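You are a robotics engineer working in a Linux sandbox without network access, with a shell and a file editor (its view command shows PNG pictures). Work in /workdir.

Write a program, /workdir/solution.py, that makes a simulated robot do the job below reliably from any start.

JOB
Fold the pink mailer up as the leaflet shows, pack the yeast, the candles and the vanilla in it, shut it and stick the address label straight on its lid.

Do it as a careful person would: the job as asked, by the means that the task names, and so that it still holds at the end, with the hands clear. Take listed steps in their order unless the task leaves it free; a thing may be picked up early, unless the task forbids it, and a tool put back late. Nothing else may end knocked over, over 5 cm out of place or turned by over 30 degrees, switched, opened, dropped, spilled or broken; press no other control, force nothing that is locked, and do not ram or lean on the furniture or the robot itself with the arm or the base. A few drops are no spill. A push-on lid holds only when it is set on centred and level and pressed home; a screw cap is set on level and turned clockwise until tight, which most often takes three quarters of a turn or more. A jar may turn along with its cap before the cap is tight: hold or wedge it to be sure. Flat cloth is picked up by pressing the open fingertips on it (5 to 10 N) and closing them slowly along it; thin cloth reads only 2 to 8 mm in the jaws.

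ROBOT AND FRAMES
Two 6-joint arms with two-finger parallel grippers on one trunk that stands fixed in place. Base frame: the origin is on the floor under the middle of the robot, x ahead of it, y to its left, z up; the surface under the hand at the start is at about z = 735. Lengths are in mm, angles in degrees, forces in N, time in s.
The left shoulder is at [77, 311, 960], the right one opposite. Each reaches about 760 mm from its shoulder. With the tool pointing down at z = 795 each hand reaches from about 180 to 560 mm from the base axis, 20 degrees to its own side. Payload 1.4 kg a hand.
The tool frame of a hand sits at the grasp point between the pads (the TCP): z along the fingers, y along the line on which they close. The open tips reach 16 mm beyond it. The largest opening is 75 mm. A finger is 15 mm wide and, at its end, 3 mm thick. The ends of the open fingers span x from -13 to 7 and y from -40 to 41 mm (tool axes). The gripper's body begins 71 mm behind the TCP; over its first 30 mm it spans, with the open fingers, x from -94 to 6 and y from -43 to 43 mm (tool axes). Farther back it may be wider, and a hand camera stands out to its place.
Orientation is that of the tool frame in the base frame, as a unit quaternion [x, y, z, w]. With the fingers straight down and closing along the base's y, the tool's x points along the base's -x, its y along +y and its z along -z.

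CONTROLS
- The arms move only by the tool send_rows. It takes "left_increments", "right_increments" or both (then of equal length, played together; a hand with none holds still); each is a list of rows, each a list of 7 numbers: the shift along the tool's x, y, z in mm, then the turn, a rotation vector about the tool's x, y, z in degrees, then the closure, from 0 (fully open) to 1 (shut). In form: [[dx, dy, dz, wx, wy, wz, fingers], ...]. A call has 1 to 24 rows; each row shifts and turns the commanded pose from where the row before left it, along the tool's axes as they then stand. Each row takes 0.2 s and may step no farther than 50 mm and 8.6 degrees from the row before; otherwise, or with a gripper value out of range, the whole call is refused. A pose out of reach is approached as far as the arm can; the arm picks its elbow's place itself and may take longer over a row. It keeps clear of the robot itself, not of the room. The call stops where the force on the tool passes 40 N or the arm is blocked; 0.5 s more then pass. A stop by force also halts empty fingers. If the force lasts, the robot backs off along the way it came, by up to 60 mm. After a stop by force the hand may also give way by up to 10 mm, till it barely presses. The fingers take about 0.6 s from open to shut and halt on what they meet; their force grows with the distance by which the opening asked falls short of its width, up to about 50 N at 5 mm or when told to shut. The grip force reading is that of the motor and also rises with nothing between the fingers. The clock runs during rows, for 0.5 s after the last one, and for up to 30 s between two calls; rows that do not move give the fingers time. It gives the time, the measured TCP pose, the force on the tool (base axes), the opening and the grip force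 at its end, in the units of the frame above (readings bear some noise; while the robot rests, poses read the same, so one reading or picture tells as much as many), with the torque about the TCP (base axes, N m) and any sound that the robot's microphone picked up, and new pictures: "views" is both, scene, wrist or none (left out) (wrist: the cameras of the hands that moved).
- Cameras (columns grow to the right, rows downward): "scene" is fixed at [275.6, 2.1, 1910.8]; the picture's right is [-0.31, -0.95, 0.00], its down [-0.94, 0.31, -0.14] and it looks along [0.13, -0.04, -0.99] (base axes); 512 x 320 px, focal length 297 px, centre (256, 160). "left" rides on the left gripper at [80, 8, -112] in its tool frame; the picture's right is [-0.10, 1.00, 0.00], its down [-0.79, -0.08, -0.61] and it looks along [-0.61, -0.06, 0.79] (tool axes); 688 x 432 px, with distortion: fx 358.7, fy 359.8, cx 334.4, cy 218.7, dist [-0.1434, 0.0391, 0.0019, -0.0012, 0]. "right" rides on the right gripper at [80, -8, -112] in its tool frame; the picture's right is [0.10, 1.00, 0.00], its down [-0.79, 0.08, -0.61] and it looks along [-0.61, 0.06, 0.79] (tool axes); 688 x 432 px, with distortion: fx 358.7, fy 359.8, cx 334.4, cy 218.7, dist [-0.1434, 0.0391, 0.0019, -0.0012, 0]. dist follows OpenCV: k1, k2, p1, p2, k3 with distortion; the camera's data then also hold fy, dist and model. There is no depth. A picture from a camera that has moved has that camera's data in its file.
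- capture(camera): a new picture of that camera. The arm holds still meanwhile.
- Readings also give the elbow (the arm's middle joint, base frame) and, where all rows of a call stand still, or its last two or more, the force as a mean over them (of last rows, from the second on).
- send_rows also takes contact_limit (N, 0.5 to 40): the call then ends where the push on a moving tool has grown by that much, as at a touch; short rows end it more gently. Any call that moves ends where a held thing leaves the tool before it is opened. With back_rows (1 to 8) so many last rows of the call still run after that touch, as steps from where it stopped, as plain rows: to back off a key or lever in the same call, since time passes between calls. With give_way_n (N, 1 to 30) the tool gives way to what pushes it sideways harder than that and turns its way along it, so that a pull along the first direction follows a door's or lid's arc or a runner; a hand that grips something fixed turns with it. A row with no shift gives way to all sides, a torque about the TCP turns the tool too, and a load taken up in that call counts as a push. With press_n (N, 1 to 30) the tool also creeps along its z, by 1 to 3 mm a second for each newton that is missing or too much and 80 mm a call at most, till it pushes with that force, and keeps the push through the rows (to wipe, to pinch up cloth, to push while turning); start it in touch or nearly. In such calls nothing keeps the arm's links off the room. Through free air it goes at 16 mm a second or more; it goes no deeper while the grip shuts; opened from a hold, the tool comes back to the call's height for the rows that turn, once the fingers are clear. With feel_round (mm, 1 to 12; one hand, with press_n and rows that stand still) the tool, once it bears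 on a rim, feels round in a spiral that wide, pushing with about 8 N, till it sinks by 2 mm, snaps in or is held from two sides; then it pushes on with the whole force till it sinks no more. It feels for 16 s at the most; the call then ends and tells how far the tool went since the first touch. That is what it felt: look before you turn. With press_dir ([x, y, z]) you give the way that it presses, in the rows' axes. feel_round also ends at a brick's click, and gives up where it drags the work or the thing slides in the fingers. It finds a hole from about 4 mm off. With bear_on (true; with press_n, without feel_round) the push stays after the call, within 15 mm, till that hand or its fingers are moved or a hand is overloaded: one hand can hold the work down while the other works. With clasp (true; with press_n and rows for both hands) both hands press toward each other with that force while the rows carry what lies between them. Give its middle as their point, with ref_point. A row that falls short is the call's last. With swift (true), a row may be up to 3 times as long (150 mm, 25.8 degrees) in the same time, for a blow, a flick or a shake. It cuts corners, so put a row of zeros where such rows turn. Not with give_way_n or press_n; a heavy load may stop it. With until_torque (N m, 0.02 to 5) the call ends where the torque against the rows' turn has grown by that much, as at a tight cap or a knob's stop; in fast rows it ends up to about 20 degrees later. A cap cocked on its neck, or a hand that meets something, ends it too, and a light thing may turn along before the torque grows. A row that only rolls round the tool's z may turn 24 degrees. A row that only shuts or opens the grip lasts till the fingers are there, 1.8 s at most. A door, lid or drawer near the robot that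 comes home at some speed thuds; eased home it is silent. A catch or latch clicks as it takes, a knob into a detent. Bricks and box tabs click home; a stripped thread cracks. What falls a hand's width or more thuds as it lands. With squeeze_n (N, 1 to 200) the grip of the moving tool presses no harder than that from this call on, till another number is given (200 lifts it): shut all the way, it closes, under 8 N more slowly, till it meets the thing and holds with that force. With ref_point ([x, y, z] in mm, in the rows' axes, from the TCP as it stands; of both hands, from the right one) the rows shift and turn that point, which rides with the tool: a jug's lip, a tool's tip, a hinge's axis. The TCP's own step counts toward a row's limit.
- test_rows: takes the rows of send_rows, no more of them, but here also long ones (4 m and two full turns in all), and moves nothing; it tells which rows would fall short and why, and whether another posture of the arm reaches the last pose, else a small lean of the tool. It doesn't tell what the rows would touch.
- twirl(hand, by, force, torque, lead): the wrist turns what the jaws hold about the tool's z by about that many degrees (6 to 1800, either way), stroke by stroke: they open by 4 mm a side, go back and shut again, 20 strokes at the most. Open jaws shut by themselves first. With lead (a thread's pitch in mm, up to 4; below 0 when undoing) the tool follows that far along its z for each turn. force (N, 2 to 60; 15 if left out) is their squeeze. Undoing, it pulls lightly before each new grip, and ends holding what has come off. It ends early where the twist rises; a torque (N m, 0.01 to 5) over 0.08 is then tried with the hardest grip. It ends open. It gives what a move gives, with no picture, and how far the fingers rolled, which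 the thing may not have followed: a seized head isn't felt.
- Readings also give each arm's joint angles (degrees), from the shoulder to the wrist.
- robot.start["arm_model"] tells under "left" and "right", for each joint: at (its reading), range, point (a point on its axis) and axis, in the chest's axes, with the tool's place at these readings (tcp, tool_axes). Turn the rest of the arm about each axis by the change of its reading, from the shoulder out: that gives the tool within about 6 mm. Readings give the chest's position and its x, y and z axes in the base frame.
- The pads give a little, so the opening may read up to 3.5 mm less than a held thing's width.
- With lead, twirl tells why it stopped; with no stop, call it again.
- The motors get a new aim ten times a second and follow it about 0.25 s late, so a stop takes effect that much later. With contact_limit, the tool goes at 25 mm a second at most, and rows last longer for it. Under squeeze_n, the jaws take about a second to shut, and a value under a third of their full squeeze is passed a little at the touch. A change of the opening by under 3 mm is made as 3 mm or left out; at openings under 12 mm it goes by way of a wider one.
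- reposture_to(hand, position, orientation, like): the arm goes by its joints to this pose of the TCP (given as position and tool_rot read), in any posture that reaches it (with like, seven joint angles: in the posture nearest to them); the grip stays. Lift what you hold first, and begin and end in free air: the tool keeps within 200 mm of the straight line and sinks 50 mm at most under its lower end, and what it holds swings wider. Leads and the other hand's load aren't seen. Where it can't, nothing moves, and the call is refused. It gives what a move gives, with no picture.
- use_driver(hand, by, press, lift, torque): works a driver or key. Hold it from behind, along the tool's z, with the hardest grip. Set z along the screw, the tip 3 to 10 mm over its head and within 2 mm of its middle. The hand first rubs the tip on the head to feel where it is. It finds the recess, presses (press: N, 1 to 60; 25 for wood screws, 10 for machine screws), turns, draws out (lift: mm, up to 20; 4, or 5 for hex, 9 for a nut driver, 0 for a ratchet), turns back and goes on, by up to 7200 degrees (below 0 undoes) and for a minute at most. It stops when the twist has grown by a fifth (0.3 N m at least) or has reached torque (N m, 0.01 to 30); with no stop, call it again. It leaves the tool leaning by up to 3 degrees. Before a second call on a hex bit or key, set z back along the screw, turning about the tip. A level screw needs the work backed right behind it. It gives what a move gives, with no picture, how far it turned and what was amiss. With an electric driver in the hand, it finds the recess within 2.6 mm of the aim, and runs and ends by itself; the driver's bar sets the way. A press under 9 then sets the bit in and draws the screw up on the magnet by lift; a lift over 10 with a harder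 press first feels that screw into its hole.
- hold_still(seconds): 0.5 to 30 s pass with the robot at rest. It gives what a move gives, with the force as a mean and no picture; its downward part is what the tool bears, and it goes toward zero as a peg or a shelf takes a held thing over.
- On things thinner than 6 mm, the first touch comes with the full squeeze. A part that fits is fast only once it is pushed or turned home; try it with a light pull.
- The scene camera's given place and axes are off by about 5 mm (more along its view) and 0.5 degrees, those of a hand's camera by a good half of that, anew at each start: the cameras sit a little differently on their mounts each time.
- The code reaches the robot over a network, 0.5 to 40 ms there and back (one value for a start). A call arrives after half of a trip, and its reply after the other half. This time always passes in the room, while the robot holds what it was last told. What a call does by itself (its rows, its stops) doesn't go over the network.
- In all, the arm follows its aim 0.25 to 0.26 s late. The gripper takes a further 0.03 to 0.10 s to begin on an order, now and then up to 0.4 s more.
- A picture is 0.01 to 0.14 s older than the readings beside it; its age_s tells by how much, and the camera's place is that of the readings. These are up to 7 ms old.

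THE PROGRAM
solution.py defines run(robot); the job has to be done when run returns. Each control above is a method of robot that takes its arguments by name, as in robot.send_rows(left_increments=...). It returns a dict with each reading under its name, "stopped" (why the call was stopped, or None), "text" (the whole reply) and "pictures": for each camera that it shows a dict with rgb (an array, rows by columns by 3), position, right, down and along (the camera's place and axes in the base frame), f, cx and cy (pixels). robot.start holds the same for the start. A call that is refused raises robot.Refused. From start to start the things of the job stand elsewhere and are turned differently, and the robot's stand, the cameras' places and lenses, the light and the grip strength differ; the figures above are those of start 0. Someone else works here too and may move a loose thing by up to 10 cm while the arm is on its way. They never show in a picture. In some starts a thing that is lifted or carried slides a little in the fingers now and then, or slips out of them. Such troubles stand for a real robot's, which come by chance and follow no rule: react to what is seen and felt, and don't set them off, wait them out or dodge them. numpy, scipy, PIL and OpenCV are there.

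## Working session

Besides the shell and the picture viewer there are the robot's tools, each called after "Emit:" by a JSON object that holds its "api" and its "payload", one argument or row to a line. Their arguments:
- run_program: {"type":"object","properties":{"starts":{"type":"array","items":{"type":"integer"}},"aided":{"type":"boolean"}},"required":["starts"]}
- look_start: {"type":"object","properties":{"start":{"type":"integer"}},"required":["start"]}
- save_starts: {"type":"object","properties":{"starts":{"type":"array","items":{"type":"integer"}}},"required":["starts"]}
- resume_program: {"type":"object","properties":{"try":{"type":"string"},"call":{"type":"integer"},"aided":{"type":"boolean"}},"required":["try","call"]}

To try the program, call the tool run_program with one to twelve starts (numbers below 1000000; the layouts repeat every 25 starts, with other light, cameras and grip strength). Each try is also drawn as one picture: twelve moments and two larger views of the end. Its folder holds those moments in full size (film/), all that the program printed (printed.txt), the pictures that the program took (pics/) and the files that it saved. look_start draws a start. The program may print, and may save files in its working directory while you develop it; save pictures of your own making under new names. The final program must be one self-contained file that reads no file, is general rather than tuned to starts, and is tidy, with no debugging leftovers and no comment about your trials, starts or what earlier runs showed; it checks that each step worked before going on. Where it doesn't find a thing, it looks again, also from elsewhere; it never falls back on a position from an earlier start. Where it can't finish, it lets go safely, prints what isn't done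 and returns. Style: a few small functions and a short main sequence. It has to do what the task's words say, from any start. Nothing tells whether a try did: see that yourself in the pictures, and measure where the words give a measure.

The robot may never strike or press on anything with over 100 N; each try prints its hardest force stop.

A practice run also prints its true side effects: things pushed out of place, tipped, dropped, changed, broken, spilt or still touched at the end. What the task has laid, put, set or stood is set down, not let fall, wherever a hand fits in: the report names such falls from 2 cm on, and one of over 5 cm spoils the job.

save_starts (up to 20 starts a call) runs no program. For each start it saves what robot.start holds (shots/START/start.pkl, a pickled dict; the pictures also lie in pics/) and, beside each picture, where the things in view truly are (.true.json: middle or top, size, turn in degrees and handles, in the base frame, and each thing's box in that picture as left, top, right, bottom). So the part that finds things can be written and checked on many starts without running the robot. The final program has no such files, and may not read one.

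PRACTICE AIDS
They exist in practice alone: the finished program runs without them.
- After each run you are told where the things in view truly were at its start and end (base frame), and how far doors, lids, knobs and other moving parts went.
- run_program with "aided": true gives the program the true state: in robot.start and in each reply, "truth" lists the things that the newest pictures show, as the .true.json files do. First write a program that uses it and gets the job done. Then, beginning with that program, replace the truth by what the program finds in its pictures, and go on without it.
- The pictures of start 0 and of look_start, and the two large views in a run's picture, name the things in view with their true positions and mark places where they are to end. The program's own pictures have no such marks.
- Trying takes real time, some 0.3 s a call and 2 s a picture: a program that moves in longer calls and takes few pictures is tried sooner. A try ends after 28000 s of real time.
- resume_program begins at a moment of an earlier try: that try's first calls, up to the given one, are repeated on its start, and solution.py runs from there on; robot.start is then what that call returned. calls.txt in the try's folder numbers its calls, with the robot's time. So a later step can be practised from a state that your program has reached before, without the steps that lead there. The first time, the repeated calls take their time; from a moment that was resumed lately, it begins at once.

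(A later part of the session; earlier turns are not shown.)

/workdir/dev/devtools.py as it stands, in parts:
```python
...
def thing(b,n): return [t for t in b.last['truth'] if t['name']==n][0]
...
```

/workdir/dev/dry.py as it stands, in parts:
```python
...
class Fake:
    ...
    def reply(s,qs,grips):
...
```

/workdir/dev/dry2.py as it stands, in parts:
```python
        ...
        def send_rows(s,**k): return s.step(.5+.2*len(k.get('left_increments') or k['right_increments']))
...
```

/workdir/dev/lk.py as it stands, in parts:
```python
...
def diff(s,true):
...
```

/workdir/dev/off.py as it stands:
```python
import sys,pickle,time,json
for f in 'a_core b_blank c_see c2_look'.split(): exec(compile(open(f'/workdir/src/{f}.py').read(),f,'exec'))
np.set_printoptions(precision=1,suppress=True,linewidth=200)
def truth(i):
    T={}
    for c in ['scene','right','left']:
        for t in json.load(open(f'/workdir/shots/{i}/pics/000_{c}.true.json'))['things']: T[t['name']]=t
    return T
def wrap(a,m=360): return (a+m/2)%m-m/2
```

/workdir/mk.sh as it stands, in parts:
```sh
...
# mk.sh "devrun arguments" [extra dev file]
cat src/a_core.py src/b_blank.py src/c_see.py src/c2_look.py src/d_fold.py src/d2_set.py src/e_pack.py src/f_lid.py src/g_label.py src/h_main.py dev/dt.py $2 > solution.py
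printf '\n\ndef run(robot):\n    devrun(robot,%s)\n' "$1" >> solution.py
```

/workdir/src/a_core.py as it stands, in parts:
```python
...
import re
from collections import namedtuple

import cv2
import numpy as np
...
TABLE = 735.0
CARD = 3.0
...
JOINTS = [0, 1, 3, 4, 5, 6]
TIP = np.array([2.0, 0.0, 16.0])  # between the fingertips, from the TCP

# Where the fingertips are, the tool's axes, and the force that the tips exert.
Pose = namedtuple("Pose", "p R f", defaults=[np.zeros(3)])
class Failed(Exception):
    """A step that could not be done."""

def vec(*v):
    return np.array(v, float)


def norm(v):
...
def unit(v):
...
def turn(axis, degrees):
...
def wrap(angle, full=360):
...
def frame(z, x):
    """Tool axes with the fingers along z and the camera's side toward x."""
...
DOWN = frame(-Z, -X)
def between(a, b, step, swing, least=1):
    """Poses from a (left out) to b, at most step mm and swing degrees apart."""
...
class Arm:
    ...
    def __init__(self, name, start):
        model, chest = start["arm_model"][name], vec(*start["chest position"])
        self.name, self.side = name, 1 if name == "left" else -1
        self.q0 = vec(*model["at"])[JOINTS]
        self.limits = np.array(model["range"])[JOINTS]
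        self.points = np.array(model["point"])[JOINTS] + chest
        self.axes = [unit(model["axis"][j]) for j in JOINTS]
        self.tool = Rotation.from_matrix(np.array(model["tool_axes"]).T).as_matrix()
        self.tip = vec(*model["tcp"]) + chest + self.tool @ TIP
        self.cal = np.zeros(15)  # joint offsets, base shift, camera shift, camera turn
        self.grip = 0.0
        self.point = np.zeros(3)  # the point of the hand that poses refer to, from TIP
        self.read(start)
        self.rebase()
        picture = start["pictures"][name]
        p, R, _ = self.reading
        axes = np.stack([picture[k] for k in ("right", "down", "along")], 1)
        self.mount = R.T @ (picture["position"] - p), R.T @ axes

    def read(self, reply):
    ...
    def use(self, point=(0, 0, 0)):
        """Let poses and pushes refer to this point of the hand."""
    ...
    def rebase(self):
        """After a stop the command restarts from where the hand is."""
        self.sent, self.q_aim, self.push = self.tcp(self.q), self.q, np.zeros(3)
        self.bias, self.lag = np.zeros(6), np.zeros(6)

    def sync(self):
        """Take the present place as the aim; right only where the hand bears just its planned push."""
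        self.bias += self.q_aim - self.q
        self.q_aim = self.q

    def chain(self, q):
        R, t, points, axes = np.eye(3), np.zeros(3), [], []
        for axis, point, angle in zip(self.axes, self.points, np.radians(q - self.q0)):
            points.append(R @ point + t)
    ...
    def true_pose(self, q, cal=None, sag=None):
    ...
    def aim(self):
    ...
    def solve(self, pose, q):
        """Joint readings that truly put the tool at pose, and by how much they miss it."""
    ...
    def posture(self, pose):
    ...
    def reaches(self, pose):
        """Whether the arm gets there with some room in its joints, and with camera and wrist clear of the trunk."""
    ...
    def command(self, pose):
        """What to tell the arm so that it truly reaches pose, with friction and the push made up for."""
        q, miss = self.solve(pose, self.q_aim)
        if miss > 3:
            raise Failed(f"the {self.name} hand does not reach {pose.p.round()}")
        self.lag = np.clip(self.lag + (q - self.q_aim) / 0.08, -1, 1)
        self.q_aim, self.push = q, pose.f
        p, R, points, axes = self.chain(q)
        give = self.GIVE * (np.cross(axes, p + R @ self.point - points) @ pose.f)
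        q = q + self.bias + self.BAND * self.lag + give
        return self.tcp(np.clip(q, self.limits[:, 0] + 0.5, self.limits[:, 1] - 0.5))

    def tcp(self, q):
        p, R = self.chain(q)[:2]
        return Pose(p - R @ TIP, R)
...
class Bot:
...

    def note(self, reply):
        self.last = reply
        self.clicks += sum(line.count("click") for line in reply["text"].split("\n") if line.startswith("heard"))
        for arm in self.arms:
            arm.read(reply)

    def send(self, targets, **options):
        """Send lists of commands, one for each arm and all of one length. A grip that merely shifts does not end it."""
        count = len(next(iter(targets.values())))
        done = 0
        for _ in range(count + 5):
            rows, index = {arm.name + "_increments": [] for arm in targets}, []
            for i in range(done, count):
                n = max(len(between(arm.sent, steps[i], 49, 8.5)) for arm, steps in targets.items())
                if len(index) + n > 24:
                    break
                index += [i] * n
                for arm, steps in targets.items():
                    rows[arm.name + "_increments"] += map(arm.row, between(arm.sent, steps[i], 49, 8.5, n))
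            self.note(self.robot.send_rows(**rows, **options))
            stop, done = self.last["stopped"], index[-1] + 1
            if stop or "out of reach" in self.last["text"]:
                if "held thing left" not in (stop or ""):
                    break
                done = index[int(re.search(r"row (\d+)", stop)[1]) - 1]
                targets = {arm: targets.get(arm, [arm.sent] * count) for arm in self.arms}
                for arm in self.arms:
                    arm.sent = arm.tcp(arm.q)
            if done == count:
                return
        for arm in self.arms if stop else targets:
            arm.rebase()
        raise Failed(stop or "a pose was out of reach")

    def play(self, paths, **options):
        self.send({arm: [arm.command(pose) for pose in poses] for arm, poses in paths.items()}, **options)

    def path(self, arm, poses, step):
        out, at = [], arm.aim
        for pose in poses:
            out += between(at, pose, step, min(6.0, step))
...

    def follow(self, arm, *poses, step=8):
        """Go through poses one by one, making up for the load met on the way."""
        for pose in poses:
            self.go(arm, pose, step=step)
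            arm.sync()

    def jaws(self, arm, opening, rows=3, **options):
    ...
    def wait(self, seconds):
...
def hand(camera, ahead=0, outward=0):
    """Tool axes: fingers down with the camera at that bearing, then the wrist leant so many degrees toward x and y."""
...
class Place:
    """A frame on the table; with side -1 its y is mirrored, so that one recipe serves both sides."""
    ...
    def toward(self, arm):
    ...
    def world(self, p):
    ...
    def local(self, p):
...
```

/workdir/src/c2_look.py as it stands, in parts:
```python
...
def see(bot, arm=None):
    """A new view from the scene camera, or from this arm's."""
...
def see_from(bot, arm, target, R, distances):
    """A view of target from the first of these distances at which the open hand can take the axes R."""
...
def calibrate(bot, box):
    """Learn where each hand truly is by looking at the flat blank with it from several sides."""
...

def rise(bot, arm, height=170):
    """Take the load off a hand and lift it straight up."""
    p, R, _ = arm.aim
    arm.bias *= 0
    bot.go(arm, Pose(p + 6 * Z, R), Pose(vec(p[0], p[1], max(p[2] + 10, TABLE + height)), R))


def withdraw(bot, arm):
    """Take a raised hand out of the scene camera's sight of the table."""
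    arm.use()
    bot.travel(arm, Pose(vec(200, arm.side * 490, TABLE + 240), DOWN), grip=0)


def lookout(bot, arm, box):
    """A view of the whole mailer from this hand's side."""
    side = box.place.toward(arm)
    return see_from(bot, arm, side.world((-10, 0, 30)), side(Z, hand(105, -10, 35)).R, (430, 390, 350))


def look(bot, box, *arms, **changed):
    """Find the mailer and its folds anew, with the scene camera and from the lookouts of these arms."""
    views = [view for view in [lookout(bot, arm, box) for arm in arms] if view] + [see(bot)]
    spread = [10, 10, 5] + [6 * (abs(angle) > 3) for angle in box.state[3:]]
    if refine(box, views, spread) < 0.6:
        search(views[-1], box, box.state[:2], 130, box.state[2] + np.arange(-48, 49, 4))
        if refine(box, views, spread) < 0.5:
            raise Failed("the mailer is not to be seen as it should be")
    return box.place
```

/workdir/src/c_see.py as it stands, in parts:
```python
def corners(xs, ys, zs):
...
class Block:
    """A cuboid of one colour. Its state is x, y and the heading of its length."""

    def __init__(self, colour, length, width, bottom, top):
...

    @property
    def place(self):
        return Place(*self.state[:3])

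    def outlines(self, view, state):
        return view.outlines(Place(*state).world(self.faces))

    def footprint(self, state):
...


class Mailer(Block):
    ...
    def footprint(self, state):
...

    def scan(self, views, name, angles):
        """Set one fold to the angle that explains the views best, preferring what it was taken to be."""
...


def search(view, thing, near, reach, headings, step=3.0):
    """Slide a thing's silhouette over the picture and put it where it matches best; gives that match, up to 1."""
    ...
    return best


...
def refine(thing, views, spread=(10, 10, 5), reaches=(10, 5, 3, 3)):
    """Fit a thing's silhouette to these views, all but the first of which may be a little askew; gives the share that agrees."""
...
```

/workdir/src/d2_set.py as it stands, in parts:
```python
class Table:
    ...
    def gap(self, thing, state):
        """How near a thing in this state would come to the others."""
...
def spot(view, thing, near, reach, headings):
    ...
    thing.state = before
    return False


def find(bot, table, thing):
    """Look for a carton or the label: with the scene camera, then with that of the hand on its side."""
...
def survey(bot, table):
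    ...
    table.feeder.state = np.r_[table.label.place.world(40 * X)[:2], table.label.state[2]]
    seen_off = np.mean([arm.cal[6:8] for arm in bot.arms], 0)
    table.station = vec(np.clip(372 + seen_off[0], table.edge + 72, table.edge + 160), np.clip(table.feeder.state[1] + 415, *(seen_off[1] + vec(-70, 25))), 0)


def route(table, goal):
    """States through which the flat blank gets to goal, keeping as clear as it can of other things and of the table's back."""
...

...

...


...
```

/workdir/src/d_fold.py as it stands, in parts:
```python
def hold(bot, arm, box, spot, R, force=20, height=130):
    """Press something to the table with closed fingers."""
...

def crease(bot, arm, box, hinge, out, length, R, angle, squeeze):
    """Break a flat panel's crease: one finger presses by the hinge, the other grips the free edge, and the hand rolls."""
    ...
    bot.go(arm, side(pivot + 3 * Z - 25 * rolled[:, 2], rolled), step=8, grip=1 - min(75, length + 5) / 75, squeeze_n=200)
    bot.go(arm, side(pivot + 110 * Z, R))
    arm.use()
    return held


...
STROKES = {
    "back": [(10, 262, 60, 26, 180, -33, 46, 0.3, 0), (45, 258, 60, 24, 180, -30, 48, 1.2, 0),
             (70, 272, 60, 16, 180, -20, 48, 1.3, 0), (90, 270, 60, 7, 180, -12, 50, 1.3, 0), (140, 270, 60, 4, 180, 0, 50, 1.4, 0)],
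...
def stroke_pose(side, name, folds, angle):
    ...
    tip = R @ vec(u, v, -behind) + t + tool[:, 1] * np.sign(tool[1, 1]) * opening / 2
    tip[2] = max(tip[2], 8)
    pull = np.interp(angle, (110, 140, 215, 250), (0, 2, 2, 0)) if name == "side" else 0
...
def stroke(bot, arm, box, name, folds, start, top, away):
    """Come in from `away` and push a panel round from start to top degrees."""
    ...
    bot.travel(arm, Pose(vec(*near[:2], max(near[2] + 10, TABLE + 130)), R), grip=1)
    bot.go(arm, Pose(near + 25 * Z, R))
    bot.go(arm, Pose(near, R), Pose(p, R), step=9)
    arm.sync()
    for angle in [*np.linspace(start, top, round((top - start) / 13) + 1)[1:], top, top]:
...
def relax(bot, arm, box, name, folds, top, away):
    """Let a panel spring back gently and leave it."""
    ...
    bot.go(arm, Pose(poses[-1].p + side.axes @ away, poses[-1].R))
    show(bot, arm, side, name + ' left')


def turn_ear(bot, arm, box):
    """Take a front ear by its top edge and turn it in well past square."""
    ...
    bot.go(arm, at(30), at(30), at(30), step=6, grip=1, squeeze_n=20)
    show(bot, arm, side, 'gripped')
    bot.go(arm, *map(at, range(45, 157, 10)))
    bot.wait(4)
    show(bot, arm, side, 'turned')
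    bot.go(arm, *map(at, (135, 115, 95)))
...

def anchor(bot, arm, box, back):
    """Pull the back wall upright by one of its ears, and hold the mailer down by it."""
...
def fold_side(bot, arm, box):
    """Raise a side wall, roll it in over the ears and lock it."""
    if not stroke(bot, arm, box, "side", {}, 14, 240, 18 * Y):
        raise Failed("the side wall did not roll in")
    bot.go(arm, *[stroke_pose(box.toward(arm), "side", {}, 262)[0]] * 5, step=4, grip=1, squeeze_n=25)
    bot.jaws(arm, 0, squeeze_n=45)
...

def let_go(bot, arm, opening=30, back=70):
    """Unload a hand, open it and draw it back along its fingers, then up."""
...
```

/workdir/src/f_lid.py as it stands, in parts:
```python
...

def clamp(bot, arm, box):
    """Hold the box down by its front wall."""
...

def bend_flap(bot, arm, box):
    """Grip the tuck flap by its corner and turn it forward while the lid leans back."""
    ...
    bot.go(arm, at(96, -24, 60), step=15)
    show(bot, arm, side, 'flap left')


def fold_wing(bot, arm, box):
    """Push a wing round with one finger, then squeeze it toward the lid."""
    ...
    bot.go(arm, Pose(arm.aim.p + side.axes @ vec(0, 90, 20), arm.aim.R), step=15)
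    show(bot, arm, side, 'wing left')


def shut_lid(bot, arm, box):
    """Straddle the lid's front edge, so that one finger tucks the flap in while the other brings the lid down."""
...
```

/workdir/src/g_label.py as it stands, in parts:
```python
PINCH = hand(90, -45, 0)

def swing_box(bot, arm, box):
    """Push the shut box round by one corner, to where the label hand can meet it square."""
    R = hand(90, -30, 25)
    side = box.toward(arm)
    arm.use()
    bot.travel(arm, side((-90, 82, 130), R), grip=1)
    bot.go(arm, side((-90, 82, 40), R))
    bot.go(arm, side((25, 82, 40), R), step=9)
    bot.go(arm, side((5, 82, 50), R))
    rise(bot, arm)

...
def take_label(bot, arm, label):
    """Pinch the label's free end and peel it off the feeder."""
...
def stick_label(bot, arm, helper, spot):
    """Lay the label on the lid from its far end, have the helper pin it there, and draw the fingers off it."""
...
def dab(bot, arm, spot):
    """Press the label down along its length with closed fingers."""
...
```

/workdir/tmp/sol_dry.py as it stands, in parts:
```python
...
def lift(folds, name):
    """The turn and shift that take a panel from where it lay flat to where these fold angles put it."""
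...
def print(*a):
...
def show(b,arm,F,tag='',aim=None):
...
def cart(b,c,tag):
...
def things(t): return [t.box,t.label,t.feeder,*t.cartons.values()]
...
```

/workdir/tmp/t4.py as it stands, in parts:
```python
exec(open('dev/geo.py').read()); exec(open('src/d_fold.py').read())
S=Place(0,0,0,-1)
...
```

```bash
cd /workdir && grep -rhoE ".{0,40}out of reach.{0,260}" runs/*/log.txt runs/*/printed.txt runs/*/calls.txt 2>/dev/null | grep -v FAILED | sort | uniq | head -14; ls runs/078_start1; head -c 700 runs/078_start1/calls.txt; for s in 3 12; do echo; grep -n "FAILED" -B7 runs/078_start$s/log.txt | cut -c1-170; done
```

```text
    raise Failed(stop or "a pose was out of reach")
   TEXT left hand out of reach, approached as far as the arm can: row 4 (row 4: the arm would meet the robot's body; short by 9.0 mm and 2.0 degrees)
STOP None ["left hand out of reach, approached as far as the arm can: row 4 (row 4: the arm would meet the robot's body; short by 9.0 mm and 2.0 degrees)"]
STOP None ["right hand out of reach, approached as far as the arm can: row 1 (row 1: the arm would meet the robot's body; short by 10.0 mm and 1.0 degrees)"]
STOP None ["right hand out of reach, approached as far as the arm can: row 1 (row 1: the arm would meet the robot's body; short by 12.0 mm and 1.0 degrees)"]
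STOP None ["right hand out of reach, approached as far as the arm can: row 1 (row 1: the arm would meet the robot's body; short by 13.0 mm and 1.0 degrees)"]
STOP None ["right hand out of reach, approached as far as the arm can: row 1 (row 1: the arm would meet the robot's body; short by 14.0 mm and 1.0 degrees)"]
STOP None ["right hand out of reach, approached as far as the arm can: row 1 (row 1: the arm would meet the robot's body; short by 9.0 mm and 1.0 degrees)"]
STOP None ["right hand out of reach, approached as far as the arm can: row 12 (row 12: the arm would meet the robot's body; short by 6.0 mm and 1.0 degrees)"]
STOP None ["right hand out of reach, approached as far as the arm can: row 17 (row 17: the arm would meet the robot's body; short by 32.0 mm and 1.0 degrees)"]
STOP None ['right hand out of reach, approached as far as the arm can: row 1 (row 1: the arm would meet the other arm; short by 5.0 mm and 2.0 degrees)']
STOP None ['right hand out of reach, approached as far as the arm can: row 10 (row 10: the arm would meet the other arm; short by 3.0 mm and 0.0 degrees)']
STOP None ['right hand out of reach, approached as far as the arm can: row 16 (row 16: the arm would meet the other arm; short by 15.0 mm and 4.0 degrees)']
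left hand out of reach, approached as far as the arm can: row 3 (row 3: joint 4 at its end (1 is at the shoulder); short by 35.0 mm and 0.0 degrees)
calls.txt
film
film.png
log.txt
look01.pkl
look02.pkl
look03.pkl
look04.pkl
look05.pkl
look06.pkl
look07.pkl
look08.pkl
look09.pkl
look10.pkl
look11.pkl
look12.pkl
look13.pkl
look14.pkl
look15.pkl
look16.pkl
look17.pkl
look18.pkl
pics
points.pkl
printed.txt
solution.py
start.pkl
1 3.2 s send_rows
2 4.4 s send_rows
3 4.4 s capture
4 5.3 s capture
5 10.2 s send_rows
6 11.2 s hold_still
7 11.3 s capture
8 13.9 s send_rows
9 15.0 s hold_still
10 15.0 s capture
11 17.5 s send_rows
12 18.5 s hold_still
13 18.6 s capture
14 20.8 s send_rows
15 21.9 s hold_still
16 21.9 s capture
17 24.4 s send_rows
18 25.4 s hold_still
19 25.4 s capture
20 30.0 s send_rows
21 31.0 s hold_still
22 31.0 s capture
23 33.7 s send_rows
24 34.8 s hold_still
25 34.8 s capture
26 36.7 s send_rows
27 37.7 s hold_still
28 37.7 s capture
29 39.5 s send_rows
30 40.6 s hold_still
31 40.6 s capture
32 42.4 s send_rows
33 43.5 s hold_still
34 43.5 s capture
35 48.2 s send_rows
36 48.2 s capture
37 54.2 s
13-move blue [481.4 301.3  83.4] 35 [481.  319.1   0. ]
14-  #80 seen candles est [481.2 302.7  82.4] off [-1.1  2.4] 0.0 z 744.0 tilt 0 w 75.0 inbox [-26.1 314.8] -74
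15-  #85 lifted candles est [481.2 302.7  82.4] off [-0.1  0.4] 0.0 z 754.0 tilt 1 w 40.7 inbox [-27.8 316.3] -74
16-  #93 put candles est [481.2 302.7  82.4] off [ -3.3 -15.6] 82.0 z 744.0 tilt 0 w 47.8 inbox [-31.3 332.2] 24
17-== bring_to_station  resume call 96  t=124
18-#96 look4 [379.8   1.5 -23.6] off [-0. -0.  0.]  
19-  #103 slide r tip 324,-108,5 err 4,1,2 F 4,3,10 w 0.0 M344,-0 y-20 t0
20:FAILED bring_to_station #104 a pose was out of reach ['bring_to_station', 'drag', 'slide', 'play', 'send'] M339,0 y-18 t0

43-  #147 slide r tip 425,-159,4 err -1,-2,0 F -7,-1,14 w 0.0 M407,-47 y-56 t0
44-  #148 slide r tip 425,-158,4 err -1,-1,0 F -8,-2,15 w 0.0 M407,-47 y-56 t0
45-#154 look7 [408.  -46.6 -56.2] off [1.1 0.1 0. ]  
46-  #161 slide r tip 347,-152,6 err 5,2,3 F 4,4,8 w 0.0 M390,-49 y-52 t0
47-  #162 slide r tip 332,-157,6 err 1,5,-0 F 4,4,8 w 0.0 M355,-41 y-40 t0
48-  #163 slide r tip 335,-164,7 err 2,2,1 F 1,7,9 w 0.0 M340,-41 y-33 t0
49-  #164 slide r tip 335,-164,6 err -4,3,-1 F -4,3,13 w 0.0 M337,-41 y-31 t0
50:FAILED bring_to_station #165 a pose was out of reach ['bring_to_station', 'drag', 'slide', 'play', 'send'] M328,-41 y-26 t0
```

```bash
cd /workdir && grep -v "slide\|TEXT" runs/078_start16/log.txt | cut -c1-170 | awk '/== break_creases/{f=1} f' | tail -32; cat tmp/fs.py tmp/sc.py
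```

```text
held True
#234 look9 [375.  -22.3   2. ] off [0.4 0.6 0.2] Li=22(-3) 
  #238 pinched r tip -4,170,3 err -4,2,0 F -1,-3,27 w 72.8 M375,-24 y2 t0 Li=22
  #241 rolled r tip -2,171,5 err -2,5,2 F -0,2,23 w 62.4 M375,-22 y2 t0 Li=22 Ri=46
held True
#251 look10 [376.2 -23.4   1.6] off [ 1.6 -1.5 -0.2] Li=22(-4) Ri=22(-3) 
  #257 pinched r tip 54,115,7 err -2,1,4 F -1,-1,28 w 67.2 M376,-22 y2 t0 Li=22 Ri=22
  #260 rolled r tip 57,117,3 err 0,3,0 F 1,-1,24 w 61.7 M375,-22 y2 t0 B=52 Ri=22 eRB=4
held True
#270 look11 [388.6 -26.9   1.5] off [ 8.  -3.  -0.2] B=21(+3) Li=21(+7) Ri=22(+7) the mailer is not to be seen as it should be
== lift_back  resume call 271  t=406
  #277 back 23 r tip 248,62,52 err -5,2,-12 F 3,1,-1 w 0.0 M376,-24 y2 t0 B=30
  #278 back 23 r tip 250,60,64 err -2,-0,-1 F 1,1,-2 w 0.0 M376,-24 y2 t0 B=29
  #279 back 36 r tip 228,62,108 err -1,2,-3 F 4,2,-3 w 0.0 M377,-24 y2 t0 B=40 lid=4
  #280 back 50 r tip 195,64,148 err -0,4,-5 F 1,3,-0 w 0.0 M377,-24 y2 t0 B=50 lid=7
  #281 back 63 r tip 153,63,181 err -2,3,-6 F 1,3,-2 w 0.0 M378,-22 y4 t0 B=63 lid=8
  #282 back 76 r tip 112,59,219 err 7,-1,12 F 4,3,0 w 0.0 M379,-21 y5 t0 B=75 lid=9
  #283 back 76 r tip 109,58,214 err 4,-2,6 F 2,2,1 w 0.0 M379,-21 y5 t0 B=75 lid=9
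  #284 back 90 r tip 42,52,212 err -8,-8,2 F 3,1,0 w 0.0 M379,-21 y5 t0 B=92 flap=2 lid=9
  #285 back 90 r tip 50,58,212 err -0,-2,2 F -1,0,-0 w 0.0 M379,-21 y5 t0 B=91 flap=2 lid=8
  #286 back 90 r tip 51,60,210 err 1,0,1 F 2,-0,1 w 0.0 M379,-21 y5 t0 B=91 flap=2 lid=8
stroke True
  #289 back left r tip 232,122,118 err -2,2,-4 F 4,0,-1 w 0.0 M379,-21 y5 t0 B=43
#304 look12 [410.2 -21.6   5. ] off [0.6 1.5 0.3] B=40 Li=21(-5) Ri=22 
== raise_front  resume call 305  t=460
  #310 pinched r tip -61,65,3 err -5,5,0 F 1,0,26 w 69.2 M409,-23 y5 t0 B=40 Li=21 Ri=22
  #313 rolled r tip -62,63,7 err -5,3,4 F -1,-1,26 w 64.4 M409,-23 y5 t0 B=40 F=43 Li=21 Ri=22
held True
#323 look13 [409.3 -24.5   5.4] off [ 0.7 -1.5  0.7] F=20 B=40 Li=21(-3) Ri=22(-4) 
  #330 front 24 r tip -147,63,6 err -21,3,-8 F -19,5,25 w 0.0 M409,-23 y5 t0 B=40 F=20
  #331 front 24 r tip -146,63,6 err -20,3,-8 F -21,4,26 w 0.0 M409,-23 y5 t0 B=40 F=20
FAILED raise_front #332 stopped in row 2 (right hand): the force on the tool passed its limit at 41 N (the readings are from after the stop); the commanded pose is now th
exec(open('dev/off.py').read()); exec(open('src/d2_set.py').read())
for i in range(25):
    st=pickle.load(open(f'shots/{i}/start.pkl','rb')); arms=[Arm(n,st) for n in('left','right')]; o=[]; T=truth(i); t=Table(); v=View(st['pictures']['scene'],arms)
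    search(v,t.box,vec(420,-50),330,range(-180,180,6)); sh=refine(t.box,[v]); off=t.box.state[:2]-T['pink mailer']['centre'][:2]; o.append('box %.2f %5.1f'%(sh,wrap(t.box.state[2]-T['pink mailer']['yaw']-90)))
    for n,c in t.cartons.items():
        s=search(v,c,vec(480,280),360,range(-90,90,10)); sh=refine(c,[v],reaches=(5,3,3))
        o.append('%s %.2f %.2f %3.0f'%(n[:3],s,sh,norm(c.state[:2]-off-T[n]['centre'][:2])))
    print(i,' | '.join(o))
exec(open('/workdir/dev/lk.py').read())
box=Mailer(); A=np.arange(-20,125,5.)
for run,n,names in (('078_start1',13,['front',('front ear',1),('front ear',-1)]),('078_start1',17,[('front ear',1),('front ear',-1)]),('078_start5',17,[('front ear',1)]),('078_start5',19,[('front ear',-1)]),('078_start8',12,['back',('inner',1),('back ear',1),'flap']),('078_start16',13,['front','back',('inner',-1),('wing',1)]),('078_start20',8,[('inner',1)])):
    V,b,t,s=load(run,n); V=V[::-1]
    for name in names:
        box.state=t.copy(); tr=box[name]; box[name]=45; t0=time.time(); c=box.scan(V,name,A)-2*abs(A-45); c-=c.min()
        print(run[4:],n,ABBR[name],'true %.0f got %.0f %.1fs'%(tr,box[name],time.time()-t0),' '.join('%d'%(x/10) for x in c))
```

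```bash
cd /workdir && cp -r src src_078 && python3 - <<'E'
import re
def sub(f,a,b,n=1):
    s=open(f).read(); assert s.count(a)>=1,(f,a); open(f,'w').write(s.replace(a,b) if n==0 else s.replace(a,b,n))
f='src/a_core.py'
sub(f,'''        self.grip = 0.0
''','''        self.grip, self.busy = 0.0, False
''')
sub(f,'''        self.bias, self.lag = np.zeros(6), np.zeros(6)

''','''        self.bias, self.lag = np.zeros(6), np.zeros(6)
        self.adrift = 0.0  # by how much rows have fallen short since

    def realign(self):
        """Estimate the command of a free hand anew."""
        held_back = self.BAND * self.lag
        self.rebase()
        self.sent = self.tcp(self.q + held_back)

''')
sub(f,'''        """What to tell the arm so that it truly reaches pose, with friction and the push made up for."""
        q, miss = self.solve(pose, self.q_aim)
        if miss > 3:
            raise Failed(f"the {self.name} hand does not reach {pose.p.round()}")
        self.lag = np.clip(self.lag + (q - self.q_aim) / 0.08, -1, 1)
        self.q_aim, self.push = q, pose.f
        p, R, points, axes = self.chain(q)
        give = self.GIVE * (np.cross(axes, p + R @ self.point - points) @ pose.f)
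''','''        q, miss = self.solve(pose, self.q_aim)
        if miss > 3:
            raise Failed(f"the {self.name} hand does not reach {pose.p.round()}")
        return self.steer(q, pose.f)

    def steer(self, q, push=np.zeros(3)):
        """What to tell the arm so that its joints come to q, with friction and the push made up for."""
        self.lag = np.clip(self.lag + (q - self.q_aim) / 0.08, -1, 1)
        self.q_aim, self.push = q, push
        p, R, points, axes = self.chain(q)
        give = self.GIVE * (np.cross(axes, p + R @ self.point - points) @ push)
''')
s=open(f).read()
a=s.index('    def note(self, reply):'); b=s.index('    def follow(self')
s=s[:a]+'''    def note(self, reply):
        self.last = reply
        self.clicks += sum(line.count("click") for line in reply["text"].split("\\n") if line.startswith("heard"))
        for arm in self.arms:
            arm.read(reply)
            for line in re.findall(arm.name + " hand out of reach.*", reply["text"]):
                short = re.findall(r"short by ([\\d.]+) mm and ([\\d.]+)", line) or [(10, 0)]
                arm.adrift += 1 + max(float(mm) + 3 * float(degrees) for mm, degrees in short)

    def send(self, targets, **options):
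        """Send lists of commands, one for each arm and all of one length. A grip that merely shifts does not end it."""
        count, done = len(next(iter(targets.values()))), 0
        for _ in range(count + 5):
            rows, index = {arm.name + "_increments": [] for arm in targets}, []
            for i in range(done, count):
                n = max(len(between(arm.sent, steps[i], 49, 8.5)) for arm, steps in targets.items())
                if len(index) + n > 24:
                    break
                index += [i] * n
                for arm, steps in targets.items():
                    rows[arm.name + "_increments"] += map(arm.row, between(arm.sent, steps[i], 49, 8.5, n))
            self.note(self.robot.send_rows(**rows, **options))
            stop, done = self.last["stopped"], index[-1] + 1
            if stop:
                if "held thing left" not in stop:
                    break
                done = index[int(re.search(r"row (\\d+)", stop)[1]) - 1]
                targets = {arm: targets.get(arm, [arm.sent] * count) for arm in self.arms}
                for arm in self.arms:
                    arm.sent = arm.tcp(arm.q)
            if done == count or any(arm.adrift > ADRIFT for arm in targets):
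                return
        for arm in self.arms:
            arm.rebase()
        raise Failed(stop)

    def play(self, paths, **options):
        """Take each hand through its list of poses."""
        before = {arm: (arm.q_aim, arm.push) for arm in paths}
        try:
            targets = {arm: [arm.command(pose) for pose in poses] for arm, poses in paths.items()}
        except Failed:
            for arm in paths:
                arm.q_aim, arm.push = before[arm]
            raise
        for arm in paths:
            arm.busy = True
        self.send(targets, **options)
        for arm in paths:
            if arm.adrift > ADRIFT:
                arm.rebase()
                arm.adrift = 1
                raise Failed(f"the {arm.name} hand fell short")

    def path(self, arm, poses, step):
        out, at = [], arm.aim
        for pose in poses:
            out += between(at, pose, step, min(6.0, step))
            at = pose
        return out

    def go(self, arm, *poses, step=35, grip=None, **options):
        if grip is not None:
            arm.grip = grip
        self.play({arm: self.path(arm, poses, step)}, **options)

    def travel(self, arm, pose, grip=None):
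        """Take a raised hand to pose by turning its joints evenly, never dipping on the way."""
        goal, miss = arm.posture(pose)
        if miss > 3:
            raise Failed(f"the {arm.name} hand does not reach {pose.p.round()}")
        if grip is not None:
            arm.grip = grip
        arm.bias *= 0
        for _ in range(3):
            if arm.adrift:
                arm.realign()
            start, steps = arm.aim.p, []
            n = math.ceil(max(0.1, abs(goal - arm.q_aim).max() / 6, norm(pose.p - start) / 38))
            for q, floor in zip(np.linspace(arm.q_aim, goal, n + 1)[1:], np.linspace(start[2], pose.p[2], n + 1)[1:]):
                p, R, _ = arm.true_pose(q)
                p = p + R @ arm.point
                raised, miss = arm.solve(Pose(vec(p[0], p[1], max(p[2], floor)), R), q)
                steps.append(raised if miss < 1 else q)
            self.send({arm: [arm.steer(q) for q in steps]})
            if not arm.adrift:
                return

    def land(self, arm, pose, back=12 * Z):
        """Bring a free hand exactly to pose, coming from pose + back."""
        near = Pose(pose.p + back, pose.R)
        for allowed in (14, 8, 5):
            self.play({arm: self.path(arm, [near], 35) + between(near, pose, 14, 6)})
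            miss = arm.pose.p - pose.p
            if miss @ unit(back) > allowed:
                raise Failed(f"the {arm.name} hand came down on something")
            arm.sync()
            if norm(miss) < 1.5:
                break

'''+s[b:]
s=s.replace('''TIP = np.array([2.0, 0.0, 16.0])  # between the fingertips, from the TCP
''','''TIP = np.array([2.0, 0.0, 16.0])  # between the fingertips, from the TCP
ADRIFT = 32  # rows that fall short by more than this in all end a move
''')
open(f,'w').write(s)

f='src/c2_look.py'
s=open(f).read()
a=s.index('def rise(')
s=s[:a]+'''def rise(bot, arm, height=170):
    """Take the load off a hand and lift it straight up."""
    p, R, _ = arm.aim
    arm.bias *= 0
    ups = [Pose(p + up * Z, R) for up in np.linspace(6, max(12, TABLE + height - p[2]), 4)]
    bot.go(arm, *ups[:1], *[pose for pose in ups if arm.solve(pose, arm.q_aim)[1] < 1][-1:])
    arm.busy = False


def let_go(bot, arm):
    """Unload a hand that is at work, open it, and draw it back along its fingers and then up."""
    if arm.busy:
        arm.bias *= 0
        bot.go(arm, Pose(arm.pose.p, arm.aim.R))
        if arm.width > 1.5:
            bot.jaws(arm, min(75, arm.width + 25), squeeze_n=200)
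        p, R, _ = arm.aim
        back = next((back for back in (65, 40) if arm.reaches(Pose(p - back * R[:, 2], R))), 15)
        bot.go(arm, Pose(p - back * R[:, 2], R), step=15)
        arm.use()
        rise(bot, arm)


def withdraw(bot, arm):
    """Take a raised hand out of the scene camera's sight of the table."""
    arm.use()
    bot.travel(arm, Pose(vec(200, arm.side * 490, TABLE + 240), DOWN), grip=0)


def lookout(bot, arm, box):
    """A view of the mailer from this hand's side."""
    side = box.place.toward(arm)
    return see_from(bot, arm, side.world((-10, 65, 25)), side(Z, hand(105, -10, 35)).R, (400, 370, 340, 310))


def look(bot, box, arms=(), loose=()):
    """Find the mailer anew, with the scene camera and from the lookouts of these arms. The loose folds may stand at any angle."""
    views = [view for view in [lookout(bot, arm, box) for arm in arms] if view]
    views.insert(0, see(bot))
    spread = [10, 10, 5] + [6 if name in loose else 3 * (box[name] not in (0, 90)) for name in box.FOLDS]
    expected = box.state.copy()
    for attempt in range(3):
        for name in loose:
            box.scan(views, name, expected[3 + box.FOLDS.index(name)])
        share = refine(box, views, spread)
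        if share > 0.6 and (attempt or not loose):
            return
        if share <= 0.6 and attempt < 2:
            search(views[0], box, expected[:2], 130, expected[2] + np.arange(-48, 49, 4))
    if share < 0.45:
        raise Failed("the mailer is not to be seen as it should be")
'''
open(f,'w').write(s)
f='src/c_see.py'
s=open(f).read()
a=s.index('    def scan('); b=s.index('def search(')
s=s[:a]+'''    def scan(self, views, name, expected):
        """Set one fold to the angle that explains the views best, preferring the expected one."""
        angles, costs = np.arange(-20 * ("ear" in name[0] or name == "lid"), 116, 5), []
        for self[name] in angles:
            costs.append(sum(map(self.mismatch, views)) + 2 * abs(self[name] - expected))
        self[name] = angles[np.argmin(costs)] + 0.1


'''+s[b:]
open(f,'w').write(s)

f='src/d_fold.py'
sub(f,'''    "back": [(10, 262, 60, 26,''','''    "back": [(10, 262, 70, 26,''')
sub(f,'tip[2] = max(tip[2], 8)','tip[2] = max(tip[2], 12)')
sub(f,'''    bot.go(arm, Pose(near + 25 * Z, R))
    bot.go(arm, Pose(near, R), Pose(p, R), step=9)
''','''    bot.go(arm, Pose(near + 30 * Z, R), Pose(near + 12 * Z, R))
    arm.sync()
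    bot.go(arm, Pose(near, R), Pose(p, R), step=9)
''')
sub(f,'''        else:
            return False
    return True
''','''        else:
            raise Failed(f"the {name} panel did not give way")
''')
s=open(f).read()
a=s.index('def turn_ear('); b=s.index('def anchor(')
s=s[:a]+'''def turn_ear(bot, arm, box, start):
    """Take a front ear that stands at start degrees by its top edge, and turn it in well past square."""
    side = box.toward(arm)

    def at(angle, above=0):
        R, t = lift({"front": 87, ("front ear", 1): angle}, ("front ear", 1))
        tool = lift({"front": 87, ("front ear", 1): max(angle, 30)}, ("front ear", 1))[0] @ turn(Z, 10) @ frame(X, -Y)
        return side(R @ vec(-114, 126, CARD / 2) + t + above * Z, tool)

    gripped = max(start, 30)
    arm.use()
    bot.travel(arm, at(start, 90), grip=0.2)
    bot.land(arm, at(start), 35 * Z)
    bot.go(arm, *[at(gripped)] * 3, step=6, grip=1, squeeze_n=20)
    show(bot, arm, side, 'gripped')
    bot.go(arm, *map(at, np.linspace(gripped, 156, 13)[1:]))
    bot.wait(4)
    show(bot, arm, side, 'turned')
    bot.go(arm, *map(at, (135, 115, 95)))
    bot.jaws(arm, 22, squeeze_n=200)
    bot.go(arm, at(95, 40), at(95, 100))
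    show(bot, arm, side, 'ear left')
    rise(bot, arm)


'''+s[b:]
s=s.replace('''    show(bot, arm, side, 'gripped')
    bot.go(arm, at(90, 88, press=4)''','''    show(bot, arm, side, 'gripped')
    if arm.width < 1:
        raise Failed("the back ear was missed")
    bot.go(arm, at(90, 88, press=4)''')
s=s.replace('''    if not stroke(bot, arm, box, "side", {}, 14, 240, 18 * Y):
        raise Failed("the side wall did not roll in")
''','''    stroke(bot, arm, box, "side", {}, 14, 240, 18 * Y)
''')
a=s.index('def let_go(')
s=s[:a].rstrip()+'\n'
s=s.replace('''def crease(''','''def clamp(bot, arm, box, spot, R):
    """Hold the box down by one of its walls."""
    side, at = box.toward(arm), vec(*spot)
    arm.use()
    bot.travel(arm, side(at + 80 * Z, R), grip=0.4)
    bot.land(arm, side(at, R), 35 * Z)
    bot.jaws(arm, 0, rows=5, squeeze_n=40)
    if arm.width < 1:
        raise Failed("the wall was missed")
    bot.go(arm, side(at, R, -16 * Z), step=5)
    show(bot, arm, side, 'clamped')


def crease(''',1)
s=s.replace('''    bot.go(arm, side(pivot + 110 * Z, R))
    arm.use()
    return held''','''    bot.go(arm, side(pivot + 110 * Z, R))
    arm.use()
    arm.busy = False
    return held''')
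s=s.replace('''    show(bot, arm, side, name + ' left')
''','''    show(bot, arm, side, name + ' left')
    rise(bot, arm)
''')
open(f,'w').write(s)

f='src/f_lid.py'
s=open(f).read()
a=s.index('def clamp('); b=s.index('def bend_flap(')
s=s[:a]+s[b:]
s=s.replace('''    show(bot, arm, side, 'flap left')
''','''    show(bot, arm, side, 'flap left')
    bot.go(arm, Pose(arm.aim.p + 90 * side.axes[:, 1], arm.aim.R))
    rise(bot, arm)
''').replace('''    show(bot, arm, side, 'wing left')
''','''    show(bot, arm, side, 'wing left')
    rise(bot, arm)
''')
open(f,'w').write(s)

f='src/g_label.py'
sub(f,'def swing_box(bot, arm, box):','def swing_box(bot, arm, box, angle):')
sub(f,'''    R = hand(90, -30, 25)
    side = box.toward(arm)
''','''    side, R, end = box.toward(arm), hand(90, -30, 25), 4.2 * angle - 71
''')
sub(f,'''    bot.go(arm, side((25, 82, 40), R), step=9)
    bot.go(arm, side((5, 82, 50), R))
''','''    bot.go(arm, side((end, 82, 40), R), step=9)
    bot.go(arm, side((end - 20, 82, 50), R))
''')

f='src/d2_set.py'
s=open(f).read()
s=s.replace('''    table.station = vec(np.clip(372 + seen_off[0],''','''    table.station = vec(np.clip(372 + seen_off[0],''')
s=s.replace('''    seen_off = np.mean([arm.cal[6:8] for arm in bot.arms], 0)
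    table.station = vec(np.clip(372 + seen_off[0], table.edge + 72, table.edge + 160), np.clip(table.feeder.state[1] + 415, *(seen_off[1] + vec(-70, 25))), 0)
''','''    x = np.clip(bot.origin[0] + 372, table.edge + 72, table.edge + 160)
    table.station = vec(x, np.clip(table.feeder.state[1] + 415, *(bot.origin[1] + vec(-70, 25))), 0)
''')
a=s.index('def route(')
s=s[:a]+'''def route(bot, table):
    """States through which the blank gets to its station, keeping clear of other things, the table's back and the trunk."""
    box, start, shares = table.box, table.box.state[:3], np.linspace(0, 1, 13)[:, None]
    short = wrap(-start[2])

    def gaps(state):
        xs = box.footprint(state)[:, 0]
        return table.gap(box, state), table.edge + 495 - xs.max(), xs.min() - 130, xs.mean() - table.edge, state[0] - bot.origin[0] - 315

    def cost(path):
        return (np.maximum(wanted - [*map(gaps, path)], 0) ** 2).sum() + 3 * abs(np.diff(path, axis=0)).sum()

    wanted = np.minimum(30, gaps(table.station))
    return min((start + shares * np.r_[table.station[:2] - start[:2], swing] + np.sin(np.pi * shares) * bend
                for swing in (short, short - math.copysign(360, short)) for bend in corners((0, -50, 50), (0, -50, 50), (0,))), key=cost)


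def slide(bot, arms, path):
    """Move hands that press on a thing so that it goes along path, then ease their sideways push."""
    spots = {arm: Place(*path[0]).local(arm.pose.p) for arm in arms}
    ways = {arm: np.zeros(3) for arm in arms}
    for i in range(1, len(path) + 4):
        targets, state = {}, path[min(i, len(path) - 1)]
        for arm in arms:
            p, R, f = arm.aim
            to = np.r_[Place(*state).world(spots[arm])[:2], p[2]]
            if i < len(path):
                ways[arm] = (to - p) / max(8, norm(to - p))
            targets[arm] = Pose(to, R, f[2] * (Z - 0.4 * ways[arm]))
        if i >= len(path) and all(norm(targets[arm].p - arm.pose.p) < 3 for arm in arms):
            break
        rows = max(len(between(arm.aim, targets[arm], 12, 6)) for arm in arms)
        bot.play({arm: between(arm.aim, targets[arm], 12, 6, rows) for arm in arms})
        for arm in arms:
            arm.sync()
        show(bot, arms[-1], Place(0, 0, 0), 'slide', targets[arms[-1]])
    for arm in arms:
        arm.bias *= 0
    bot.play({arm: [Pose(*arm.aim[:2], arm.push * Z)] * 2 for arm in arms})


def drag(bot, thing, spots, path, force):
    """Press on these spots of a thing, each with its own hand, and slide it along path as far as that goes."""
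    with tolerating():
        for arm, spot in spots.items():
            arm.use()
            side, points = Place(0, 0, 0, arm.side), [Place(*state).world(spot + up * Z) for state in path for up in (0, 55)]
            postures = [hand(*posture) for posture in ((90, 0, 35), (120, 0, 15), (150, -10, 15), (150, -35, 25), (110, -30, 40))]
            R = max(postures, key=lambda R: sum(arm.reaches(Pose(p, side(Z, R).R)) for p in points))
            hold(bot, arm, side, side.local(points[0]), R, force, height=55)
        slide(bot, list(spots), path)
        thing.state[:3] = path[-1]
    for arm in spots:
        rise(bot, arm, 90)
        withdraw(bot, arm)


def at_station(table, slack=1):
    return norm(table.box.state[:2] - table.station[:2]) < 9 * slack and abs(wrap(table.box.state[2])) < 2.5 * slack


def bring_to_station(bot, table):
    """Drag the blank with both hands till it lies square at the folding place."""
    box = table.box
    for attempt in range(10):
        look(bot, box)
        if at_station(table, 1 + attempt / 10):
            box.state[2] = wrap(box.state[2])
            return
        path = route(bot, table)
        path = path[abs(path[:, 2] - path[0, 2]) < 52]
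        span = norm(path[-1, :2] - path[0, :2]) + 2 * abs(path[-1, 2] - path[0, 2])
        path = path[np.unique(np.linspace(0, len(path) - 1, int(span / 30) + 2).round().astype(int))]
        across = turn(Z, -(path[0, 2] + path[-1, 2]) / 2) @ Y * vec(108, 135, 0)
        drag(bot, box, {arm: arm.side * across + CARD * Z for arm in bot.arms}, path, 8)
    raise Failed("the blank could not be brought to the folding place")
'''
open(f,'w').write(s)

f='src/a_core.py'
sub(f,'''from collections import namedtuple
''','''from collections import namedtuple
from contextlib import contextmanager
''')
sub(f,'''def vec(*v):''','''@contextmanager
def tolerating():
    """Let a move fail, where a look at the result follows anyway."""
    try:
        yield
    except Failed as trouble:
        print("trouble:", trouble)


def vec(*v):''')
sub(f,'''    def note(self, reply):''','''    @property
    def origin(self):
        """Where the robot stands, in the frame in which the scene camera sees things."""
        return (self.left.cal[6:9] + self.right.cal[6:9]) / 2

    def note(self, reply):''')
E
cat > src/h_main.py <<'E'


def crease_side(bot, arm, helper, box, attempt):
    crease(bot, arm, box.place, (0, 174 + (0, 3, -2, 5)[attempt]), (0, 1), 67, hand(180, -15, 0), 42, 20)
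    box["inner", arm.side] = 21


def lift_back(bot, arm, helper, box, attempt):
    """Raise the back wall and lid part way, which leaves room to push the mailer on from the robot."""
    if box["back"] < 13:
        hinge = (61.5 + (4, 7, 1.5, 5.5)[attempt], 116)
        if not crease(bot, arm, box.place, hinge, (1, 0), 65.5, hand(90, 0, 0), 52, 20) and not attempt:
            return
    hold(bot, helper, box.place, (5, 10, CARD), hand(90, -20, 15))
    stroke(bot, arm, box.place, "back", {}, 10, 90, 40 * Y)
    bot.wait(2)
    relax(bot, arm, box.place, "back", {}, 90, vec(0, 60, 20))
    box["back"] = 41


def crease_front(bot, arm, helper, box, attempt):
    crease(bot, arm, box.place, (-61.5 - (0, 3, -2, 5)[attempt], 60), (-1, 0), 69, hand(90, 0, 18), 41, 20)
    box["front"] = 20


def raise_front(bot, arm, helper, box, attempt):
    top = 150 if box["front"] < 70 else 155
    hold(bot, helper, box.place, (32, 30, CARD), hand(90, 0, 35))
    stroke(bot, arm, box.place, "front", {}, max(12, box["front"] - 12), top, -20 * X)
    bot.wait(5)
    relax(bot, arm, box.place, "front", {}, top, vec(-15, 0, 20))
    box["front"], box["front ear", 1], box["front ear", -1] = 86, -11, -11


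def raise_back(bot, arm, helper, box, attempt):
    hold(bot, helper, box.place, (-5, 150, CARD), hand(180, 0, 40))
    stroke(bot, arm, box.place, "back", {}, box["back"] - 11, 136, 40 * Y)
    bot.wait(5)
    relax(bot, arm, box.place, "back", {}, 136, vec(0, 60, 20))
    box["back"] = 76


def turn_back_ear(bot, arm, helper, box, attempt):
    hold(bot, helper, box.place, (0, 22, CARD), hand(90, 0, 30), height=170)
    stroke(bot, arm, box.place, "back ear", {"back": 69}, -15, 157 + attempt, vec(5, 45, 35))
    bot.wait(4)
    relax(bot, arm, box.place, "back ear", {"back": 69}, 157, vec(0, 30, 40))
    box["back"], box["back ear", arm.side] = 66, 89


def turn_front_ear(bot, arm, helper, box, attempt):
    ear = box["front ear", arm.side]
    hold(bot, helper, box.place, (0, 135, CARD), hand(90, 0, 35), force=15)
    turn_ear(bot, arm, box.place, ear if ear > 45 else 0)
    box["front ear", arm.side] = 89


def lock_side(bot, arm, helper, box, attempt):
    if box["outer", helper.side] == 90:
        clamp(bot, helper, box.place, (0, 95, 50), hand(180, -20, 0))
    else:
        anchor(bot, helper, box.place, box["back"])
    fold_side(bot, arm, box.place)
    for name in ("front ear", "back ear", "outer", "top", "inner"):
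        box[name, arm.side] = 90
    box["front"] = box["back"] = 90


def clamp_front(bot, arm, box):
    clamp(bot, arm, box.place, (-61.5, 45, 46), hand(90, 0, 48))


def turn_flap(bot, arm, helper, box, attempt):
    clamp_front(bot, helper, box)
    bend_flap(bot, arm, box.place)
    box["flap"], box["lid"] = 66, -9


def turn_wing(bot, arm, helper, box, attempt):
    clamp_front(bot, helper, box)
    fold_wing(bot, arm, box.place)
    box["wing", arm.side] = 92


def shut(bot, arm, helper, box, attempt):
    shut_lid(bot, arm, box.place)
    box["lid"], box["flap"] = 91, 88


def folding(action, side, panel, least):
    """A step that has the hand on one side repeat an action till a look shows the panel bent by at least that angle."""

    def step(bot, table):
        box, (arm, helper) = table.box, bot.arms[::side]
        for attempt in range(4):
            if max(box["outer", 1], box["outer", -1]) < 10 and not at_station(table, 1.8):
                bring_to_station(bot, table)
            with tolerating():
                action(bot, arm, helper, box, attempt)
            let_go(bot, arm)
            let_go(bot, helper)
            look(bot, box, bot.arms, [panel] if box[panel] != 90 else [])
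            if box[panel] >= least - attempt:
                return
        raise Failed(f"the fold stays at {box[panel]:.0f} degrees")

    return step


def settle(bot, table):
    bring_to_station(bot, table)
    calibrate(bot, table.box)


def push_on(bot, table):
    table.station[0] = bot.origin[0] + 408
    bring_to_station(bot, table)


def swing(bot, table):
    box = table.box
    for _ in range(3):
        angle = min(26, 23 - box.state[2])
        with tolerating():
            swing_box(bot, bot.right, box.place, angle)
            box.state[:3] += vec(2.2, 0.8, 1) * angle
        let_go(bot, bot.right)
        look(bot, box, bot.arms)
        if box.state[2] > 14:
            return
    raise Failed("the box did not turn")


def label_box(bot, table):
    box, label, (left, right) = table.box, table.label, bot.arms
    view = see_from(bot, right, label.place.world(75 * Z), label.place(Z, PINCH).R, (250,))
    print('label', spot(view, label, label.state[:2], 110, range(-60, 61, 10)))
    cart(bot, label, 'label')
    take_label(bot, right, label.place)
    place = Place(*box.place.world(-20 * Y)[:2], box.state[2])
    stick_label(bot, right, left, place)
    lookout(bot, right, box)
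    dab(bot, left, place)
    look(bot, box, bot.arms)


LEFT, RIGHT = 1, -1
STEPS = {
    "find the things": survey,
    "move the cartons aside": clear_station,
    "lay the blank straight": settle,
    "crease the left wall": folding(crease_side, LEFT, ("inner", LEFT), 14),
    "crease the right wall": folding(crease_side, RIGHT, ("inner", RIGHT), 14),
    "lift the lid": folding(lift_back, RIGHT, "back", 30),
    "push the blank on": push_on,
    "crease the front wall": folding(crease_front, RIGHT, "front", 14),
    "raise the front wall": folding(raise_front, RIGHT, "front", 81),
    "raise the back wall": folding(raise_back, RIGHT, "back", 69),
    "turn in the left back ear": folding(turn_back_ear, LEFT, ("back ear", LEFT), 78),
    "turn in the right back ear": folding(turn_back_ear, RIGHT, ("back ear", RIGHT), 78),
    "turn in the left front ear": folding(turn_front_ear, LEFT, ("front ear", LEFT), 72),
    "turn in the right front ear": folding(turn_front_ear, RIGHT, ("front ear", RIGHT), 72),
    "lock the left wall": folding(lock_side, LEFT, ("outer", LEFT), 90),
    "lock the right wall": folding(lock_side, RIGHT, ("outer", RIGHT), 90),
    "pack the cartons": pack,
    "bend the flap": folding(turn_flap, LEFT, "flap", 53),
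    "fold the left wing": folding(turn_wing, LEFT, ("wing", LEFT), 80),
    "fold the right wing": folding(turn_wing, RIGHT, ("wing", RIGHT), 80),
    "shut the lid": folding(shut, RIGHT, "lid", 86),
    "turn the box": swing,
    "stick on the label": label_box,
}
E
```

```text
(no output)
```

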